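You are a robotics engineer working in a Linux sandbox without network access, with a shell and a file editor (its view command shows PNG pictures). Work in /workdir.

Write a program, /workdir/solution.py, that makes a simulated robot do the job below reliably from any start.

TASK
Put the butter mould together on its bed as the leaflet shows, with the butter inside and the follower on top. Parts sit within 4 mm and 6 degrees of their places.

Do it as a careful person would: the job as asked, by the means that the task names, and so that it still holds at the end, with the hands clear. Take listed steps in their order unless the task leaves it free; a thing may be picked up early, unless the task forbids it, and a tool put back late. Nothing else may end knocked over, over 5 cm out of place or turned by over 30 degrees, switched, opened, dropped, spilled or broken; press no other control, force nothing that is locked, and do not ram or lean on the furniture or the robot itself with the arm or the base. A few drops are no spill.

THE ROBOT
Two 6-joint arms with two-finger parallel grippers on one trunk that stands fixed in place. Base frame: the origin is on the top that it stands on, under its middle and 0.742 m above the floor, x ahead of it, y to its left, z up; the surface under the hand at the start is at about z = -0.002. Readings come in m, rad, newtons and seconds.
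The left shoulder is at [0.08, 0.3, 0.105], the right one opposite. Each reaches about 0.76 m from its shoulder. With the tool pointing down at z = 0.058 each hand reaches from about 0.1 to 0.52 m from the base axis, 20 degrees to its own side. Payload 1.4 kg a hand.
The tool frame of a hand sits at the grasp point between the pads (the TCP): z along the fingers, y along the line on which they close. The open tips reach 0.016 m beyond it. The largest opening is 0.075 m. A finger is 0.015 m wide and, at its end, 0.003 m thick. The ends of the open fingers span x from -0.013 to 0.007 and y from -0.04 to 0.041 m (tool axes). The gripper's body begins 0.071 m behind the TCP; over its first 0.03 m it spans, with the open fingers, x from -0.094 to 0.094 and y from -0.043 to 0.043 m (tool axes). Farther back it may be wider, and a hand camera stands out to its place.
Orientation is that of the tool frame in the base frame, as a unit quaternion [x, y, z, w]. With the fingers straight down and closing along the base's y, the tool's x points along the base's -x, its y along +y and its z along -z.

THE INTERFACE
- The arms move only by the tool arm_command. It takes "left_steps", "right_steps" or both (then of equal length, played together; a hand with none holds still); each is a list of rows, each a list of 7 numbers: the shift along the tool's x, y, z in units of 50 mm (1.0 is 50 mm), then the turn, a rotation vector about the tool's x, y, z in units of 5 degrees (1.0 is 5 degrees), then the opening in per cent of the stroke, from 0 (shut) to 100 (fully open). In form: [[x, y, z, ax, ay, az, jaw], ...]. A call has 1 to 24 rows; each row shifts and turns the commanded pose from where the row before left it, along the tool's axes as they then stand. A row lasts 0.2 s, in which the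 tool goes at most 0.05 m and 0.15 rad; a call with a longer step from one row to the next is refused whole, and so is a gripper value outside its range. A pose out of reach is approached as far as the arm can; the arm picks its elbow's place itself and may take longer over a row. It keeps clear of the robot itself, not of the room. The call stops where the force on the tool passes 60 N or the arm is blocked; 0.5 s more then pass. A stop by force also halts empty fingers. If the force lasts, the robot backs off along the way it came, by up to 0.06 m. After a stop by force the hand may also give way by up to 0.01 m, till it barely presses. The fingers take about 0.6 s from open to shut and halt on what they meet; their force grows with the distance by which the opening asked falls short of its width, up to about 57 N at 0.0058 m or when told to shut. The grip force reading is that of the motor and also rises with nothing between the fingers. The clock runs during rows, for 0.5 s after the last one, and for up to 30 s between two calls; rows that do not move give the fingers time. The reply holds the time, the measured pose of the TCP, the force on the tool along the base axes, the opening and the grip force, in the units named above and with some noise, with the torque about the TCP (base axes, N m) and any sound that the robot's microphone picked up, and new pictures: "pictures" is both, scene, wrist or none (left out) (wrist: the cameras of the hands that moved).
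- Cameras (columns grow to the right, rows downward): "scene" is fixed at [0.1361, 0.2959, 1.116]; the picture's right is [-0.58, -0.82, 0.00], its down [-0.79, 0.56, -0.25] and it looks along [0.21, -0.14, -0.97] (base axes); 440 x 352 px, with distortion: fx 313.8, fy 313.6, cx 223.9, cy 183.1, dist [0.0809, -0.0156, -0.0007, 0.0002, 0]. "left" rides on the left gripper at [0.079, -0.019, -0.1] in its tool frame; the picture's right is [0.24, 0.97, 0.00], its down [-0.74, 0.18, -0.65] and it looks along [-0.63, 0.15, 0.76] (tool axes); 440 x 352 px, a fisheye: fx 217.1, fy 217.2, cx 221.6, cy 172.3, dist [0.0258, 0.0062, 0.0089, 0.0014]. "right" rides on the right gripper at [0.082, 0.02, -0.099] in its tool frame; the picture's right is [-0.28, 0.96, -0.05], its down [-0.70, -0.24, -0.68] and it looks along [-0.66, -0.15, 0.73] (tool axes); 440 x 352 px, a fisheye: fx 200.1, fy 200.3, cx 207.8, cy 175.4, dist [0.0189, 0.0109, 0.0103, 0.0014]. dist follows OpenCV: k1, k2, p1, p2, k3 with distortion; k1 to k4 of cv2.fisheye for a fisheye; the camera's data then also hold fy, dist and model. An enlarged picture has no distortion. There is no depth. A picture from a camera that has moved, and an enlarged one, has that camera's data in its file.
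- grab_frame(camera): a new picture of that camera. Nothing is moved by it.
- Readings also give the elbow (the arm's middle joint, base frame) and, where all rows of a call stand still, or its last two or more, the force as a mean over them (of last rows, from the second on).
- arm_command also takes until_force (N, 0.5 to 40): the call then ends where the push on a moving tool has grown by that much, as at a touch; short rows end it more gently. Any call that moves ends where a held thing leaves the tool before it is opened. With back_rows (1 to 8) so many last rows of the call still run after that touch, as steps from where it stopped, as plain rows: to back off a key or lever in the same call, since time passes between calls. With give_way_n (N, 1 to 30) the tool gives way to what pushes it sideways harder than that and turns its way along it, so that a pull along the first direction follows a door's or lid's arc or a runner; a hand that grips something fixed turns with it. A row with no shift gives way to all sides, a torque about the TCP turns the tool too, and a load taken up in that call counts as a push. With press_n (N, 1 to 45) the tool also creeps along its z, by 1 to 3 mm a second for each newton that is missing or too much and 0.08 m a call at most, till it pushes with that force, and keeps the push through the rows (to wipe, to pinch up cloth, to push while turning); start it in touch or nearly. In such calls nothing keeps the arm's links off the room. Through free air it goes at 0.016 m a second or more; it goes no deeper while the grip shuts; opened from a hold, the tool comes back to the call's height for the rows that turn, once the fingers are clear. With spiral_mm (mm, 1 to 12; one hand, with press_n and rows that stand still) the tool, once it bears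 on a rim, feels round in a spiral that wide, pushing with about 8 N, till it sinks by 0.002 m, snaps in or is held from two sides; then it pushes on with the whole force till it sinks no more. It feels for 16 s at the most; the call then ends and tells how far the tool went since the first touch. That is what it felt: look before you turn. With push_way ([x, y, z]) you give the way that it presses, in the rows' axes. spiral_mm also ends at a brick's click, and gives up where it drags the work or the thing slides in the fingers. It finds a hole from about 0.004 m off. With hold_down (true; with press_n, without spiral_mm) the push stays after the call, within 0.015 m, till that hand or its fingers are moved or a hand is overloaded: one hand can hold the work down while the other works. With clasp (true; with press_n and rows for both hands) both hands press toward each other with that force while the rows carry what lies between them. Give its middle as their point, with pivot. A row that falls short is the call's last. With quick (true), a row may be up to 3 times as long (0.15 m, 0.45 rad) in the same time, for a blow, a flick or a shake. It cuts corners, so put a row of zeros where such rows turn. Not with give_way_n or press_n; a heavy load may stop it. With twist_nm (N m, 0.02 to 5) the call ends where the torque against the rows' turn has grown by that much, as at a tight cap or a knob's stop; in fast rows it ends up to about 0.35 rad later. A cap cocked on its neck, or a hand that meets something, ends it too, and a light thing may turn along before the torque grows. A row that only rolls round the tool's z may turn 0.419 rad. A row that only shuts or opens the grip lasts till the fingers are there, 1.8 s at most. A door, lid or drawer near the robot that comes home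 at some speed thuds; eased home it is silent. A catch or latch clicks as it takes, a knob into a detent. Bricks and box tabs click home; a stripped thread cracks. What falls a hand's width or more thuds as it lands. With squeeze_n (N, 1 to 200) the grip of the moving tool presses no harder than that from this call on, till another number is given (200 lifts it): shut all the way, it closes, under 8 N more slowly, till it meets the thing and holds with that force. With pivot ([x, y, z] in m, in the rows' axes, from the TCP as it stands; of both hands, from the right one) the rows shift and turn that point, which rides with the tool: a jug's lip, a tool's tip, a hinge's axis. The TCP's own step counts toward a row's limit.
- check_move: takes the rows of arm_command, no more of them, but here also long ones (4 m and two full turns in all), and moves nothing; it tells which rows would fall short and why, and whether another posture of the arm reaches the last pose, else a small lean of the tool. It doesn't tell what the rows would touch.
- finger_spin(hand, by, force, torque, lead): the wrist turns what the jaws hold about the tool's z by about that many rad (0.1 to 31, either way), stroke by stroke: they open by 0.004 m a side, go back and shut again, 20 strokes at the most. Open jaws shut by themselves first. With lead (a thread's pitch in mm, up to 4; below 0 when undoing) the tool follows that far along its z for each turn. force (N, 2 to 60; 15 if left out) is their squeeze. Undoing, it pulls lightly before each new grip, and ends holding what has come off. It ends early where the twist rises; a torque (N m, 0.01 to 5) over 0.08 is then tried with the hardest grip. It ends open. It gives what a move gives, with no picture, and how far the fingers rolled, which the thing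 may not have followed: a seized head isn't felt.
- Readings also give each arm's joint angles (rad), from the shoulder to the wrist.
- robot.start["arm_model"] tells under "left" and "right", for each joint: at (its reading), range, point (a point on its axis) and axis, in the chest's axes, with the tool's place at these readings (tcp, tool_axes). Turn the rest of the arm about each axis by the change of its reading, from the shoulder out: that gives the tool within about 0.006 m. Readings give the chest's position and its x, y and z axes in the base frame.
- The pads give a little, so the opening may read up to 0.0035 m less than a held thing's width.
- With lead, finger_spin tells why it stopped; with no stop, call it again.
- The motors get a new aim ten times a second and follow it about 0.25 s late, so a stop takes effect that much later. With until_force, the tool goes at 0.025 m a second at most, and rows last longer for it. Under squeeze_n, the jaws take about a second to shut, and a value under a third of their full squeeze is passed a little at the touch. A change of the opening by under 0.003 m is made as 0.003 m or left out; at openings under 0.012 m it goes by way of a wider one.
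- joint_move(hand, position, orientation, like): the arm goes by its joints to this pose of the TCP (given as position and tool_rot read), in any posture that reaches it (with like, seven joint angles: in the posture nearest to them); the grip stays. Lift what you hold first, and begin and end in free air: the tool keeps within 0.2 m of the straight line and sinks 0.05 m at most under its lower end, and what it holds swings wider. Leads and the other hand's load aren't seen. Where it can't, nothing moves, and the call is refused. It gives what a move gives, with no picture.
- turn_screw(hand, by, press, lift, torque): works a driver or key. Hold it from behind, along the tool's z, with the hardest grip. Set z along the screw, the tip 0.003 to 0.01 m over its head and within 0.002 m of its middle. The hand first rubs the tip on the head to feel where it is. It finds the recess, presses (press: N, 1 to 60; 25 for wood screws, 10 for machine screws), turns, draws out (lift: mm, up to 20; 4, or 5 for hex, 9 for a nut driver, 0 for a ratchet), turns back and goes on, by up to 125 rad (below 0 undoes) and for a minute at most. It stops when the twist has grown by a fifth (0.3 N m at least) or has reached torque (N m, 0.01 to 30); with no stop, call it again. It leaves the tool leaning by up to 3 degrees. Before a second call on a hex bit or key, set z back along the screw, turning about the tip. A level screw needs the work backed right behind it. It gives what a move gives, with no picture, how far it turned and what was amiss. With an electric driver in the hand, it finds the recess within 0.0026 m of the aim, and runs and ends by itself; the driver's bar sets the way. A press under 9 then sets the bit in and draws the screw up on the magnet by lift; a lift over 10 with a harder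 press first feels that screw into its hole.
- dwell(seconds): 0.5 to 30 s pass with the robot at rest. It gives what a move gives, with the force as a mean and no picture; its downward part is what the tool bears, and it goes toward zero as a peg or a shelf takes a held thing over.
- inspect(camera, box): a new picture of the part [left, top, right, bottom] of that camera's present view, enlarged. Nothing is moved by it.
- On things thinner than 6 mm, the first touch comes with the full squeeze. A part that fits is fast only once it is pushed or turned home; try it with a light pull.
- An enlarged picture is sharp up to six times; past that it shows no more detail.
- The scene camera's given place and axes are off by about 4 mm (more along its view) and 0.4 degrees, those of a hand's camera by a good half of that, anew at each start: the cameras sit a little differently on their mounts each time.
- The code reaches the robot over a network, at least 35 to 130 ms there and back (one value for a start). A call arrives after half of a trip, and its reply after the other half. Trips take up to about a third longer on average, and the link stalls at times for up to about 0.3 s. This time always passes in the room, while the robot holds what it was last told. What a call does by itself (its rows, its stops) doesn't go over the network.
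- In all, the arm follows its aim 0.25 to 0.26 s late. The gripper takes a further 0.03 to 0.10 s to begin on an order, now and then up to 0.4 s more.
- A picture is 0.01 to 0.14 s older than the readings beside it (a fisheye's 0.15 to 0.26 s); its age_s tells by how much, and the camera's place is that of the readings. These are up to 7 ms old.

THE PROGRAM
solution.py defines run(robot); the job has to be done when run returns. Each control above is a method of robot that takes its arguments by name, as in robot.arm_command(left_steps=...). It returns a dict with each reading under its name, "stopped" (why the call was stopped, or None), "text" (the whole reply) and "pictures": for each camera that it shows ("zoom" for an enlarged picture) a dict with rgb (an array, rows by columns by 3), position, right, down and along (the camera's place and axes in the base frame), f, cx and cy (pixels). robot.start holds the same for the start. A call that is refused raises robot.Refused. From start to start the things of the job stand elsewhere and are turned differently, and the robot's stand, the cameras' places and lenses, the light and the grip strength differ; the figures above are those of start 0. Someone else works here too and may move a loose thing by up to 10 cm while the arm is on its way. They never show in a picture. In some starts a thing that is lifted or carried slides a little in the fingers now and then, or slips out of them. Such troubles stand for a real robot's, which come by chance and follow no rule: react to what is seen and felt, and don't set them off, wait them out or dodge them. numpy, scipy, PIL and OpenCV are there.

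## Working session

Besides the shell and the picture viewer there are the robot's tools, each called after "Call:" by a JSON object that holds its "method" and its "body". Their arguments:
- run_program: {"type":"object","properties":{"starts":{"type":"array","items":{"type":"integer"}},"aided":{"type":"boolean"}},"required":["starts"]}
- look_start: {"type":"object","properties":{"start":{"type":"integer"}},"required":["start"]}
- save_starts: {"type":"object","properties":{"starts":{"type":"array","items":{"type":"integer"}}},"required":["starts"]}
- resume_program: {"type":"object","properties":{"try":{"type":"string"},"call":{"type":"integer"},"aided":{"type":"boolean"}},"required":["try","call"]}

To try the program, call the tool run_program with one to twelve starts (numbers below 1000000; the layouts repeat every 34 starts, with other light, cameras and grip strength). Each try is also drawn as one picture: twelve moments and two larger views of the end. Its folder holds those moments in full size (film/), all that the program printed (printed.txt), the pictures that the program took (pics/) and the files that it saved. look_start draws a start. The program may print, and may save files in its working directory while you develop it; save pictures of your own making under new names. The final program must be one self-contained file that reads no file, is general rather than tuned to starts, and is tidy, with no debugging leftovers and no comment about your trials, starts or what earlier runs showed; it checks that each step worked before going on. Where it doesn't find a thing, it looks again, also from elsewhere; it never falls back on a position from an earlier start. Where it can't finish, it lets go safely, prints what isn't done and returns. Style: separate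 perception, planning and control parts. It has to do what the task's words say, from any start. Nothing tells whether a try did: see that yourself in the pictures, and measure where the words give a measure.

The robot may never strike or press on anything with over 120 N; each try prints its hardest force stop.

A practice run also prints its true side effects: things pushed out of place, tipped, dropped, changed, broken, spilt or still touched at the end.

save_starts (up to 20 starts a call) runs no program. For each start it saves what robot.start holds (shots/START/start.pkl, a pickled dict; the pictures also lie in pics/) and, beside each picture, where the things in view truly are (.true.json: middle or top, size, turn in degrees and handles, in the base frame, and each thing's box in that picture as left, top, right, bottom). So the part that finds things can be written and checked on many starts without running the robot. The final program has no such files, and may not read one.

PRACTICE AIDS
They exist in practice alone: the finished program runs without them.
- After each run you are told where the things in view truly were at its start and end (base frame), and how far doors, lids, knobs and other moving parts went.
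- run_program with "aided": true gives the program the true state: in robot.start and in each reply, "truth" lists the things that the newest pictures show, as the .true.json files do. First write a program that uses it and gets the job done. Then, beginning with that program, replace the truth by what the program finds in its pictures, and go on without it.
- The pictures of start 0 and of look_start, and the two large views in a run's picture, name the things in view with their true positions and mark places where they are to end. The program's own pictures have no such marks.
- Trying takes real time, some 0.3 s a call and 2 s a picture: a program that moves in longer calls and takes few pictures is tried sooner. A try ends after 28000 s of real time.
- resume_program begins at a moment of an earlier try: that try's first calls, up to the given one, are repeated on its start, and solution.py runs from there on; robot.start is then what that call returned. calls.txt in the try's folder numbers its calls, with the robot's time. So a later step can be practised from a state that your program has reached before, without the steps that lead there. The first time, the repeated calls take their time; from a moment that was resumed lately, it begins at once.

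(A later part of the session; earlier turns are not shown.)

```bash
cd /workdir && ls && wc -l src/*.py && cat mk.sh && cat lg.sh
```

```text
cfg.json
dev
lg.sh
mk.sh
mont.py
pics
runs
shots
solution.py
src
start0
sv
   175 src/a_head.py
   195 src/b_shapes.py
   222 src/c_kit.py
   253 src/d_vision.py
   178 src/e_search.py
   472 src/f_scene.py
   145 src/g_room.py
   383 src/h_route.py
   130 src/i_control.py
   360 src/j_job.py
  2513 total
#!/bin/bash
# usage: mk.sh '{"resume":"runs/../ck_0123.pkl","until":"end"}'
cd /workdir; echo "${1:-{\}}" > cfg.json; cat src/*.py dev/harness.py dev/main.py > solution.py; python -c "import ast;ast.parse(open('solution.py').read())"
#!/bin/bash
# lg.sh run_start : key events
for r in "$@"; do echo "== $r"; grep -E "^[0-9]+ [0-9]+ (survey|explored|TROUBLE|LOST|STOPPED|SOUND|SHOVE|CLEAR|PUSH|FAIL|END|TIME${X:+|$X})" runs/${r%_*}_start${r#*_}/log.txt | cut -c1-${W:-170}; done
```

```bash
cd /workdir && cat src/a_head.py src/b_shapes.py src/c_kit.py
```

```text
"""Assembles the butter mould: sides, ends, tie bars, pins, butter, follower.

The file has five parts: geometry and models, perception, planning, control, and the job itself.
Poses are 4x4 matrices, lengths are metres and angles radians unless a name says otherwise.
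"""
import contextlib
import itertools

import cv2
import numpy as np
from scipy import ndimage, optimize
from scipy.spatial import ConvexHull
from scipy.spatial.distance import cdist
from scipy.spatial.transform import Rotation

cv2.setNumThreads(1)

MM = 0.001
DEG = np.pi / 180
UP = np.array([0.0, 0.0, 1.0])
HANDS = ("left", "right")


class Trouble(Exception):
    """A step did not work."""


# ======================================================================================
# Geometry
# ======================================================================================

def unit(v):
    v = np.asarray(v, float)
    return v / np.maximum(np.linalg.norm(v, axis=-1, keepdims=True), 1e-12)


def norm(v):
    return np.linalg.norm(v, axis=-1)


def wrap(angle):
    return (angle + np.pi) % (2 * np.pi) - np.pi


def pose(rotation=None, position=(0, 0, 0)):
    out = np.eye(4)
    if rotation is not None:
        out[:3, :3] = rotation
    out[:3, 3] = position
    return out


def shift(x=0.0, y=0.0, z=0.0):
    return pose(None, (x, y, z))


def turn(x=0.0, y=0.0, z=0.0):
    return pose(cv2.Rodrigues(np.array([x, y, z], float))[0])


def inverse(t):
    out = np.zeros_like(t)
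    back = np.swapaxes(t[..., :3, :3], -1, -2)
    out[..., :3, :3] = back
    out[..., :3, 3] = -np.einsum("...ij,...j->...i", back, t[..., :3, 3])
    out[..., 3, 3] = 1
    return out


def apply(t, points):
    return np.asarray(points, float) @ t[:3, :3].T + t[:3, 3]


def rotvec(rotation):
    return Rotation.from_matrix(rotation[..., :3, :3]).as_rotvec()


def nudged(t, twist):
    """The pose shifted by twist[:3] and turned by twist[3:] in its own axes."""
    return t @ shift(*twist[:3]) @ turn(*twist[3:])


def twist_between(a, b):
    """The twist for which nudged(a, twist) is b."""
    step = inverse(a) @ b
    return np.concatenate([step[..., :3, 3], rotvec(step)], axis=-1)


def blend(a, b, share):
    return nudged(a, twist_between(a, b) * share)


def carry(t):
    """The matrix that turns a twist of the pose t into the same motion of the frame it is given in."""
    out = np.zeros((6, 6))
    out[:3, :3] = out[3:, 3:] = t[:3, :3]
    out[:3, 3:] = np.cross(t[:3, 3], t[:3, :3].T).T
    return out


def heading(t):
    return np.arctan2(t[1, 0], t[0, 0])


def lean(t):
    """The angle between the pose's z axis and the vertical."""
    return np.arccos(np.clip(t[2, 2], -1, 1))


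def axis_turns(axis, angles):
    """Rotation matrices about the x (0), y (1) or z (2) axis."""
    i, j = (axis + 1) % 3, (axis + 2) % 3
    out = np.zeros(np.shape(angles) + (3, 3))
    out[..., axis, axis] = 1
    out[..., i, i] = out[..., j, j] = np.cos(angles)
    out[..., j, i] = np.sin(angles)
    out[..., i, j] = -np.sin(angles)
    return out


class Kinematics:
    """One arm. Its joints are swing, shoulder, elbow, wrist pitch, wrist yaw and roll."""

    SHOULDER_OUT, SHOULDER_HEIGHT = 0.02, 0.105
    UPPER, FORE, FORE_BEND, WRIST = 0.264, 0.25224, 0.24017, 0.074
    TOOL = np.array([0.0441, 0.0, 0.16625])
    LOW = np.array([-2.58, -1.535, 0.30, -1.535, -1.535, -2.059])
    HIGH = np.array([2.58, 2.059, 3.05, 1.535, 1.535, 2.059])

    def __init__(self, hand):
        self.side = 1 if hand == "left" else -1
        self.foot = np.array([0.06, 0.3 * self.side, 0.0])

    def chain(self, q):
        """Shoulder, elbow, wrist pitch and wrist yaw points, and the tool pose."""
        q = np.asarray(q, float)
        out = np.stack([np.cos(q[..., 0]), np.sin(q[..., 0]), 0 * q[..., 0]], -1)
        points = [self.foot + self.SHOULDER_OUT * out + self.SHOULDER_HEIGHT * UP]
        pitch = q[..., 1] + q[..., 2] + q[..., 3]
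        links = ((self.UPPER, q[..., 1]), (self.FORE, q[..., 1] + q[..., 2] - self.FORE_BEND), (self.WRIST, pitch))
        for length, angle in links:
            points.append(points[-1] + length * (np.sin(angle)[..., None] * out + np.cos(angle)[..., None] * UP))
        tool = np.zeros(q.shape[:-1] + (4, 4))
        tool[..., :3, :3] = (axis_turns(2, q[..., 0]) @ axis_turns(1, pitch)
                             @ axis_turns(0, q[..., 4]) @ axis_turns(2, q[..., 5]))
        tool[..., :3, 3] = points[-1] + tool[..., :3, :3] @ self.TOOL
        tool[..., 3, 3] = 1
        return np.stack(points, -2), tool

    def forward(self, q):
        return self.chain(q)[1]

    def jacobian(self, q):
        """The tool's twist for a turn of each joint, as columns."""
        return twist_between(self.forward(q), self.forward(q + 1e-5 * np.eye(6))).T / 1e-5

    def solve(self, tool):
        """Joint angles for tool poses; margin() tells whether the arm can take them."""
        wrist = tool[..., :3, 3] - tool[..., :3, :3] @ self.TOOL - self.foot
        swing = np.arctan2(wrist[..., 1], wrist[..., 0])
        r = axis_turns(2, -swing) @ tool[..., :3, :3]
        pitch = np.arctan2(r[..., 0, 2], r[..., 2, 2]) % (2 * np.pi)
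        yaw = -np.arcsin(np.clip(r[..., 1, 2], -1, 1))
        roll = np.arctan2(r[..., 1, 0], r[..., 1, 1])
        out = norm(wrist[..., :2]) - self.SHOULDER_OUT - self.WRIST * np.sin(pitch)
        up = wrist[..., 2] - self.SHOULDER_HEIGHT - self.WRIST * np.cos(pitch)
        cosine = (out ** 2 + up ** 2 - self.UPPER ** 2 - self.FORE ** 2) / (2 * self.UPPER * self.FORE)
        bend = np.arccos(np.clip(cosine, -1, 1)) - np.maximum(cosine - 1, 0)
        shoulder = np.arctan2(out, up) - np.arctan2(self.FORE * np.sin(bend), self.UPPER + self.FORE * np.cos(bend))
        elbow = bend + self.FORE_BEND
        return np.stack([swing, shoulder, elbow, pitch - shoulder - elbow, yaw, roll], -1)

    def margin(self, q):
        """The angle left to the nearest joint limit; negative where out of reach."""
        return np.minimum(q - self.LOW, self.HIGH - q).min(-1)


# ======================================================================================
# Models of the things
# ======================================================================================

TABLE, WALNUT, MAPLE, TEAK, BRASS, BUTTER, BEECH, WHITE, HOLE, ROBOT = range(10)
TINTS, TINT_SPREADS = np.array([       # counted from the table's tint
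    [(0.0, 0.0, 0.0), (0.3, 0.055, 0.028)], [(-0.5, 0.3, 0.16), (0.33, 0.2, 0.09)],
    [(-0.15, 0.53, 0.03), (0.4, 0.2, 0.1)], [(-0.55, 0.55, 0.19), (0.4, 0.27, 0.12)],
    [(-0.35, 0.7, -0.07), (0.45, 0.35, 0.1)], [(0.35, 0.44, -0.16), (0.25, 0.2, 0.07)],
    [(0.0, 0.46, 0.04), (0.35, 0.16, 0.09)], [(0.5, -0.1, -0.03), (0.2, 0.12, 0.06)],
    [(-1.2, 0.0, 0.05), (0.4, 0.2, 0.1)], [(-0.8, -0.35, -0.03), (0.4, 0.2, 0.1)]], np.float32).transpose(1, 0, 2)
TINT_AXES = np.array([(0.25, 0.35, 0.15), (0.95, 0.07, -0.87), (0.825, -1.2, 0.375)], np.float32)


def tint(rgb):
    """Lightness, warmth and redness; their differences do not depend on exposure or colour cast."""
    return np.log(np.asarray(rgb, np.float32) + 10) @ TINT_AXES.T


class Shape:
    """Convex solids, given in mm, with sample points along the edges that a camera can see."""

    def __init__(self, scale=1.0, spacing=1.5):
        self.mm, self.spacing = scale * MM, spacing
        self.hulls, self.materials, self.planes, self.lines, self.blocks = [], [], [], [], []

    def line(self, a, b, radius=(0, 0), outward=(0, 0, 0), hand=0, crease=False):
        """An edge. With a radius it is the outline of a rounded part, on one hand of its core."""
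        a, b = np.array(a, float), np.array(b, float)
        count = max(1, int(norm(b - a) / self.spacing))
        for share in (np.arange(count) + 0.5) / count:
            self.lines.append([*(a + share * (b - a)), *unit(b - a), radius[0] + share * (radius[1] - radius[0]),
                               *outward, hand, crease])

    def ring(self, x, y, z, radius):
        for a in np.linspace(0, 2 * np.pi, int(2 * np.pi * radius / self.spacing) + 4, endpoint=False):
            c, s = np.cos(a), np.sin(a)
            self.lines.append([x + radius * c, y + radius * s, z, -s, c, 0, 0, 0, 0, 0, 0, 0])

    def solid(self, points, material, edges=True):
        hull = ConvexHull(np.array(points, float))
        self.hulls.append(hull.points[hull.vertices] * self.mm)
        self.materials.append(material)
        self.planes.append(np.unique(hull.equations.round(5), axis=0))
        for i, j in [(i, j) for i, near in enumerate(hull.neighbors) for j in near if edges and i < j]:
            if hull.equations[i, :3] @ hull.equations[j, :3] < 0.8:
                self.line(*hull.points[np.intersect1d(hull.simplices[i], hull.simplices[j])], crease=True)

    def box(self, spans, material, cuts=(), edges=True):
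        """A box given by its three spans, less the boxes in cuts."""
        pieces = [np.array(spans, float)]
        for cut in np.array(cuts, float):
            left = []
            for piece in pieces:
                if (piece[:, 0] >= cut[:, 1]).any() or (piece[:, 1] <= cut[:, 0]).any():
                    left.append(piece)
                    continue
                for axis, end in itertools.product((1, 0, 2), (0, 1)):
                    if piece[axis, 0] < cut[axis, end] < piece[axis, 1]:
                        left.append(piece.copy())
                        left[-1][axis, 1 - end] = piece[axis, end] = cut[axis, end]
            pieces = left
        for piece in pieces:
            self.solid(list(itertools.product(*piece)), material, edges)

    def rounded_box(self, spans, radius, material):
        core = np.array(spans, float) + (radius, -radius)
        corners = np.array(list(itertools.product(*core)))
        signs = np.array(list(itertools.product((-1, 1), repeat=3)))
        self.solid(np.concatenate([corners + signs * way * radius for way in np.eye(3)]), material, False)
        for i, j in itertools.combinations(range(8), 2):
            if signs[i] @ signs[j] == 1:
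                for hand in (-1, 0, 1):
                    self.line(corners[i], corners[j], (radius, radius), unit(signs[i] + signs[j]), hand)

    def turned(self, profile, material, x=0.0, y=0.0, rings=()):
        """A convex round part on an upright axis, from its (height, radius) profile."""
        angles = np.arange(12) * np.pi / 6
        self.solid([(x + r * np.cos(a), y + r * np.sin(a), z) for z, r in profile for a in angles], material, False)
        for (z0, r0), (z1, r1) in zip(profile, profile[1:]):
            for hand in (-1, 1) if abs(z1 - z0) > 3 else ():
                self.line((x, y, z0), (x, y, z1), (r0, r1), hand=hand)
        for i in rings:
            self.ring(x, y, *profile[i])

    def hole(self, x, y, z, radius):
        self.turned([(z - 1, radius), (z + 0.05, radius)], HOLE, x, y, rings=[1])

    def finish(self, *blocks):
        """Packs the shape for use; blocks are the boxes that a hand has to keep off."""
        rows = np.array(self.lines, float).reshape(-1, 12)
        rows = rows[np.unique((rows[:, [0, 1, 2, 10]] * (1, 1, 1, 9) / self.spacing * 1.5).round(), axis=0,
                              return_index=True)[1]]
        across = unit(np.cross(rows[:, 3:6], (0.21, 0.47, 0.86)))
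        filled = 0
        for a in np.arange(8) * np.pi / 4:
            probe = rows[:, :3] + 0.3 * (np.cos(a) * across + np.sin(a) * np.cross(rows[:, 3:6], across))
            filled = filled + np.any([(probe @ p[:, :3].T + p[:, 3]).max(1, initial=-9) < 0 for p in self.planes], 0)
        rows = rows[(rows[:, 11] == 0) | ((filled != 4) & (filled != 8))]
        self.cores, self.tangents, self.radii = rows[:, :3] * self.mm, rows[:, 3:6], rows[:, 6] * self.mm
        self.outwards, self.hands = rows[:, 7:10], rows[:, 10]
        self.owners = np.concatenate([np.full(len(p), i) for i, p in enumerate(self.planes)])
        self.planes = np.concatenate(self.planes) * (1, 1, 1, self.mm) + (0, 0, 0, 0.02 * MM)
        self.materials = np.array(self.materials)
        self.corners = np.concatenate(self.hulls)
        self.centre = (self.corners.min(0) + self.corners.max(0)) / 2
        self.radius = norm(self.corners - self.centre).max()
        self.blocks = np.array(blocks, float).reshape(-1, 3, 2) * self.mm
        return self

    def edges(self, eye):
        """Edge points and their directions as seen from a point, hidden ones included."""
        sight = unit(self.cores - eye)
        aside = unit(np.cross(self.tangents, sight)) * self.hands[:, None]
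        bevel = norm(self.outwards) > 0
        facing = np.where(self.hands == 0, -(sight * self.outwards).sum(1) - 0.1, (aside * self.outwards).sum(1))
        keep = ~bevel | (facing > 0.707)
        points = self.cores + self.radii[:, None] * np.where(self.hands[:, None] == 0, self.outwards, aside)
        return points[keep], self.tangents[keep]

    def cast(self, eye, rays):
        """For each ray, one over the length to its first hit (0 for none) and the material there."""
        near, material = np.zeros(len(rays)), np.zeros(len(rays), int)
        to_centre = self.centre - eye
        aimed = np.flatnonzero(norm(np.cross(unit(rays), to_centre)) < self.radius)
        height = self.planes[:, :3] @ eye + self.planes[:, 3]
        front = height > 0
        solids = np.intersect1d(self.owners[front], self.owners[~front])
        if len(aimed) and len(solids):
            bounds = []
            for side, pick in ((front, np.minimum), (~front, np.maximum)):
                side = side & np.isin(self.owners, solids)
                slopes = (self.planes[side, :3] / -height[side, None]).astype(np.float32)
                bounds.append(pick.reduceat(slopes @ rays[aimed].T.astype(np.float32),
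                                            np.searchsorted(self.owners[side], solids)))
            hits = np.where(bounds[0] > np.maximum(bounds[1], 0), bounds[0], 0)
            near[aimed], material[aimed] = hits.max(0), self.materials[solids[hits.argmax(0)]]
        return near, material


def about(centre, size):
    return centre - size / 2, centre + size / 2


class Frame:
    """A pose that rides on another one, or stands in the world; doubt is its covariance."""

    def __init__(self, local=None, parent=None):
        self.local, self.parent = np.eye(4) if local is None else local, parent
        self.doubt = np.zeros((6, 6))

    @property
    def world(self):
        return self.local if self.parent is None else self.parent.world @ self.local

    def lineage(self):
        return [self] + (self.parent.lineage() if self.parent else [])

    def attach(self, parent):
        self.local = self.world if parent is None else inverse(parent.world) @ self.world
        self.parent = parent


class Body(Frame):
    """A shape at a pose."""

    def __init__(self, kind, shape, local=None, parent=None):
        super().__init__(local, parent)
        self.kind, self.shape = kind, shape
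        self.misses = 0     # how many looks in a row have not shown it where it should be

    @property
    def centre(self):
        return apply(self.world, self.shape.centre)


def gaps_to(blocks, points):
    """The distance of each point from the nearest box; below zero inside."""
    beyond = np.abs(points[:, None] - np.float32(blocks.mean(2))) - np.float32(np.ptp(blocks, axis=2) / 2)
    outside = np.maximum(beyond, 0)
    inside = np.minimum(np.maximum(np.maximum(beyond[..., 0], beyond[..., 1]), beyond[..., 2]), 0)
    return (np.sqrt(np.einsum("pbi,pbi->pb", outside, outside)) + inside).min(1)


def dots(shape, spacing=0.025):
    """A grid of points through each of a shape's blocks."""
    return np.array([point for block in shape.blocks for point in itertools.product(
        *(np.linspace(low, high, int((high - low) / spacing) + 2) for low, high in block))])


def gaps_between(bodies, points):
    """The distance of each point from the nearest of the bodies."""
    return np.min([gaps_to(body.shape.blocks, apply(inverse(body.world), points)) for body in bodies], 0)


class Kit:
    """The mould's parts at one scale, and where they belong on the bed and in the holder.

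    The bed's frame has its origin in the middle of the mould's floor, x along the grooves and
    y toward the pin holes. A part's origin is in the middle of its underside; a bar's lies under
    its head, with x toward the tip, and a pin's in its head, with z away from the tip.
    """

    MASSES = dict(side=0.14, end=0.03, bar=0.03, pin=0.05, butter=0.22, follower=0.08, block=0.08)

    def __init__(self, scale):
        self.scale, self.mm = scale, scale * MM
        spacings = dict(bed=2, holder=3, side=1.5, end=1.5, bar=1, pin=0.7, butter=2, follower=1.5, block=2)
        self.shapes = {kind: getattr(self, kind)(Shape(scale, spacing)) for kind, spacing in spacings.items()}

    def at(self, x=0.0, y=0.0, z=0.0, degrees=0.0):
        return shift(x * self.mm, y * self.mm, z * self.mm) @ turn(z=degrees * DEG)

    def body(self, kind, local=None, parent=None):
        return Body(kind, self.shapes[kind], local, parent)

    @staticmethod
    def bed(shape):
        plate = [about(0, 269.6), (-75, 80), (-22, 0)]
        shape.box(plate, WALNUT, [[about(0, 211.6), about(y, 17.2), (-8, 1)] for y in (-37, 37)])
        bolts = list(itertools.product((-122, 122), (-60, 65)))
        for x, y in bolts:
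            shape.solid([(x + 5.6 * np.sin(a), y + 5.6 * np.cos(a), z)
                         for a in np.arange(6) * np.pi / 3 for z in (0, 4)], WHITE)
        for x in (-82, 82):
            shape.hole(x, 55, 0, 5.25)
        return shape.finish(plate, *[[about(x, 12), about(y, 12), (0, 4)] for x, y in bolts])

    @staticmethod
    def holder(shape):
        plate = [about(0, 236), about(0, 156), (0, 18)]
        shape.box(plate, TEAK)
        return shape.finish(plate)

    @staticmethod
    def side(shape):
        board = [about(0, 210), about(0, 16), (0, 66)]
        mortises = [[about(x, 19.8), (-9, 9), (29.6, 44)] for x in (-82, 82)]
        dados = [[about(x, 13.4), (2, 9), (-1, 67)] for x in (-58, 58)]
        shape.box(board, MAPLE, mortises + dados)
        return shape.finish(board)

    @staticmethod
    def end(shape):
        board = [about(0, 68.4), about(0, 12), (0, 58)]
        shape.rounded_box(board, 1.3, MAPLE)
        return shape.finish(board)

    @staticmethod
    def bar(shape):
        head, shaft = [about(0, 24), about(0, 26), (0, 24)], [(12, 121), about(0, 17.9), (0, 12)]
        shape.rounded_box(head, 2.0, TEAK)
        shape.solid(list(itertools.product(*shaft)) + list(itertools.product([127], about(0, 12.4), (2.4, 9.6))), TEAK)
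        shape.hole(113, 0, 12, 4.1)
        return shape.finish(head, [(12, 127), about(0, 18), (0, 12)])

    @staticmethod
    def pin(shape):
        shape.turned([(-8, 9), (6, 9), (8, 7)], BRASS, rings=[0, 1, 2])
        shape.turned([(-52, 2), (-46, 3.5), (-8, 3.5)], BRASS, rings=[0])
        return shape.finish([about(0, 17), about(0, 17), (-8, 8)], [about(0, 7), about(0, 7), (-52, -8)])

    @staticmethod
    def butter(shape):
        pat = [about(0, 98), about(0, 53), (0, 46)]
        shape.rounded_box(pat, 5.0, BUTTER)
        return shape.finish(pat)

    @staticmethod
    def follower(shape):
        plate = [about(0, 100.8), about(0, 55.8), (0, 18)]
        shape.rounded_box(plate, 2.0, BEECH)
        shape.turned([(18, 10.5), (41, 10.5)], BEECH)
        shape.turned([(41, 13), (43, 15), (51, 15), (53, 13)], BEECH, rings=[1, 2])
        return shape.finish(plate, [about(0, 28), about(0, 28), (18, 53)])

    @staticmethod
    def block(shape):
        block = [about(0, 90), about(0, 44), about(0, 32)]
        shape.box(block, TEAK)
        return shape.finish(block)

    def in_holder(self):
        return [("side", self.at(0, 6, 5)), ("side", self.at(0, 56, 5)),
                ("end", self.at(-55, -56, 5)), ("end", self.at(55, -56, 5))]

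    def seats(self):
        """Where the parts belong on the bed, in the leaflet's order."""
        return dict(side=[self.at(0, -37, -8), self.at(0, 37, -8, 180)],
                    end=[self.at(x, 0, 0, 90) for x in (-58, 58)],
                    bar=[self.at(x, -57.5, 21.6, 90) for x in (-82, 82)],
                    pin=[self.at(x, 55.3, 41.6) for x in (-82, 82)],
                    butter=[self.at()], follower=[self.at(z=46)])

    def flips(self, kind):
        """The four half turns, none included, that leave a part's bounding box as it is."""
        middle = shift(*self.shapes[kind].centre)
        return middle @ np.array([turn(*np.pi * axis) for axis in np.eye(4, 3)[::-1]]) @ inverse(middle)

    def symmetries(self, kind):
        if kind == "pin":
            return np.array([turn(z=k * np.pi / 12) for k in range(24)])
        return self.flips(kind)[:dict(side=1, bar=1, block=1, follower=2).get(kind, 4)]

    def lying(self, kind, x=0.0, y=0.0):
        """A thing turned by so many degrees about its x axis and then the y axis, resting on a level top."""
        turned, shape = turn(y=y * DEG) @ turn(x=x * DEG), self.shapes[kind]
        return shift(*-apply(turned, shape.centre)[:2], -apply(turned, shape.corners)[:, 2].min()) @ turned

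    def rests(self, kind, fallen=False):
        """The ways in which a thing is laid out, the usual one first, and those in which it may land."""
        laid = dict(pin=[(0, -82.5), (180, 0), (0, -110), (0, -62)], block=[(0, 0), (90, 0), (0, 90)]).get(kind, [(0, 0)])
        landed = dict(side=[(90, 0), (-90, 0)], end=[(90, 0), (0, 90)], bar=[(90, 2), (-90, 2), (180, 6)],
                      butter=[(90, 0), (0, 90)], follower=[(90, 0), (111, 0), (180, 0)]).get(kind, [])
        return [self.lying(kind, *degrees) for degrees in laid + landed * fallen]

    def stands(self, kind):
        """Ways to set a part down on end, from which it can be gripped across its other faces."""
        return [self.lying(kind, 0, degrees) for degrees in dict(bar=[-90], pin=[], follower=[], block=[]).get(kind, [90, -90])]


def leaflet(scale, foot):
    """A card that leans back, toward the y of its foot's pose, with the room for its prop behind it."""
    shape = Shape(scale, 6)
    shape.box([about(0, 420), (0, 2), (0, 306)], WHITE)
    return Body("leaflet", shape.finish([about(0, 424), (0, 110), (0, 308)]), foot @ turn(x=-30 * DEG))


def robot_shape(*boxes):
    shape = Shape()
    for spans in boxes:
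        shape.box(spans, ROBOT, edges=False)
    return shape.finish(*boxes)


class Figure:
    """The bulk of one arm: solids that hide things from a camera, and balls that keep it off them."""

    FINGER = np.array([(16, -3, 7, 3), (-15, -29, 10, 7.5), (-37, -49, 12, 17), (-48, -66, 13, 22),
                       (-54, -90, 13, 24), (-71, -92, 13, 24)], float)     # z, least x, most x, thickness
    FINGER_EDGES = np.array([[(-1.4, -0.05, 15.8), (-5, -0.3, 13), (-16.1, -0.35, 0), (-33.9, 0.8, -20), (-48.9, 1.8, -37)],
                             [(6.2, 0.3, 15.9), (8.5, 2.0, 12), (7.7, 4.55, 0), (8.3, 7.1, -15), (8.1, 13.8, -30)]])
    PALM = robot_shape([(-100, 12), (-45, 45), (-92, -62)], [(-75, -13), (-31, 31), (-200, -92)])
    LINKS = [robot_shape([(-33, 33), (-38, 38), (-35, 295)]),
             robot_shape([(-92, -28), (-32, 32), (0, 280)], [(-92, 38), (-48, 48), (-38, 75)]),
             robot_shape([(-92, 36), (-38, 38), (-112, 35)])]
    CAMERA = robot_shape([(-16, 16), (-16, 16), (-20, 14)])

    def __init__(self, hand, mount):
        self.kin, self.mount = Kinematics(hand), mount
        self.fingers = {sign: self.finger(sign) for sign in (-1, 1)}
        self.gloves = {sign: self.glove(sign) for sign in (-1, 1)}
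        self.stalk = Shape()
        ends = np.array([(-20, 0, -120), mount[:3, 3] / MM - (0, 0, 5)])
        self.stalk.solid([end + (0, y, z) for end in ends for y in (-7, 7) for z in (-7, 7)], ROBOT, False)
        self.stalk.finish()

    @classmethod
    def finger(cls, sign):
        """The part of a finger by whose outline its own camera finds its place."""
        shape, edges = Shape(1.0, 1.0), cls.FINGER_EDGES * (1, sign, 1)
        shape.line(*edges[:, 0])
        for i in range(edges.shape[1] - 1):
            inner, outer = edges[:, i:i + 2]
            shape.solid([*inner, *outer, *(outer * (1, 0.1, 1))], ROBOT, False)
            shape.line(*inner)
            shape.line(*outer)
        return shape.finish()

    @classmethod
    def glove(cls, sign):
        shape = Shape()
        for upper, lower in zip(cls.FINGER, cls.FINGER[1:]):
            shape.solid([(x, sign * y, z + 0.5) for z, x0, x1, thick in (upper, lower)
                         for x in (x0 - 1, x1) for y in (-0.4, thick + 0.5)], ROBOT, False)
        return shape.finish()

    def link_poses(self, q):
        q = np.asarray(q, float)
        points = self.kin.chain(q)[0]
        out = np.zeros(q.shape[:-1] + (3, 4, 4))
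        out[..., :3, :3] = axis_turns(2, q[..., :1]) @ axis_turns(1, np.cumsum(q[..., 1:4], -1))
        out[..., :3, 3], out[..., 3, 3] = points[..., [0, 1, 3], :], 1
        return out

    def hand_balls(self, opening):
        """Centres (tool frame) and radii of balls that cover the hand, with some room to spare."""
        balls = []
        for z in (14.5, 10, 4, -4, -14, -26, -38, -50, -62):
            x0, x1, thick = (np.interp(-z, -self.FINGER[:, 0], self.FINGER[:, i]) for i in (1, 2, 3))
            r = thick / 2
            for x in np.linspace(x0 + r, x1 - r, int((x1 - x0) / max(thick, 9)) + 1):
                balls += [(x, sign * (opening / MM / 2 + r), z, r + (15 - z) * 0.07) for sign in (-1, 1)]
        balls += [(x, y, -80, 22) for x in (-84, -44, -4) for y in (-29, 0, 29)]
        balls += [(-50, 0, -112, 45), (-44, 0, -140, 40), (-44, 0, -170, 45)]
        camera = self.mount[:3, 3] / MM
        balls += [(*camera, 25), (*(0.65 * camera + (-7, 0, -45)), 14), (*(0.35 * camera + (-13, 0, -80)), 14)]
        return np.array(balls) * MM

    def arm_balls(self, q):
        """Centres (world) and radii of balls that cover upper arm, forearm and wrist."""
        local = np.array([(0, 0, 70, 45), (0, 0, 135, 42), (0, 0, 200, 42), (1, 0, 0, 58), (1, -55, 40, 55),
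                          (1, -60, 110, 42), (1, -60, 175, 42), (2, 0, -74, 50), (2, -55, -55, 48), (2, -60, 0, 50)])
        poses = self.link_poses(q)[..., local[:, 0], :3, :]
        centres = poses[..., 3] + (poses[..., 0] * local[:, 1:2] + poses[..., 2] * local[:, 2:3]) * MM
        return centres, local[:, 3] * MM


def robot_stand():
    """The arms' feet and the mast between them."""
    foot = robot_shape([(-40, 40), (-102, 102), (-10, 20)], [(-42, 52), (-45, 45), (0, 140)])
    mast = robot_shape(*[[(-x, x), (-y, y), (-10, 70)] for x, y in ((50, 18), (38, 38), (18, 50))], [(-40, 28), (-28, 28), (0, 130)])
    pole = robot_shape([(-22, 22), (-22, 22), (0, 750)])
    return [Body("robot", foot, shift(*Kinematics(hand).foot)) for hand in HANDS] + [
        Body("robot", mast), Body("robot", pole, shift(z=0.08) @ turn(y=-16 * DEG))]
```

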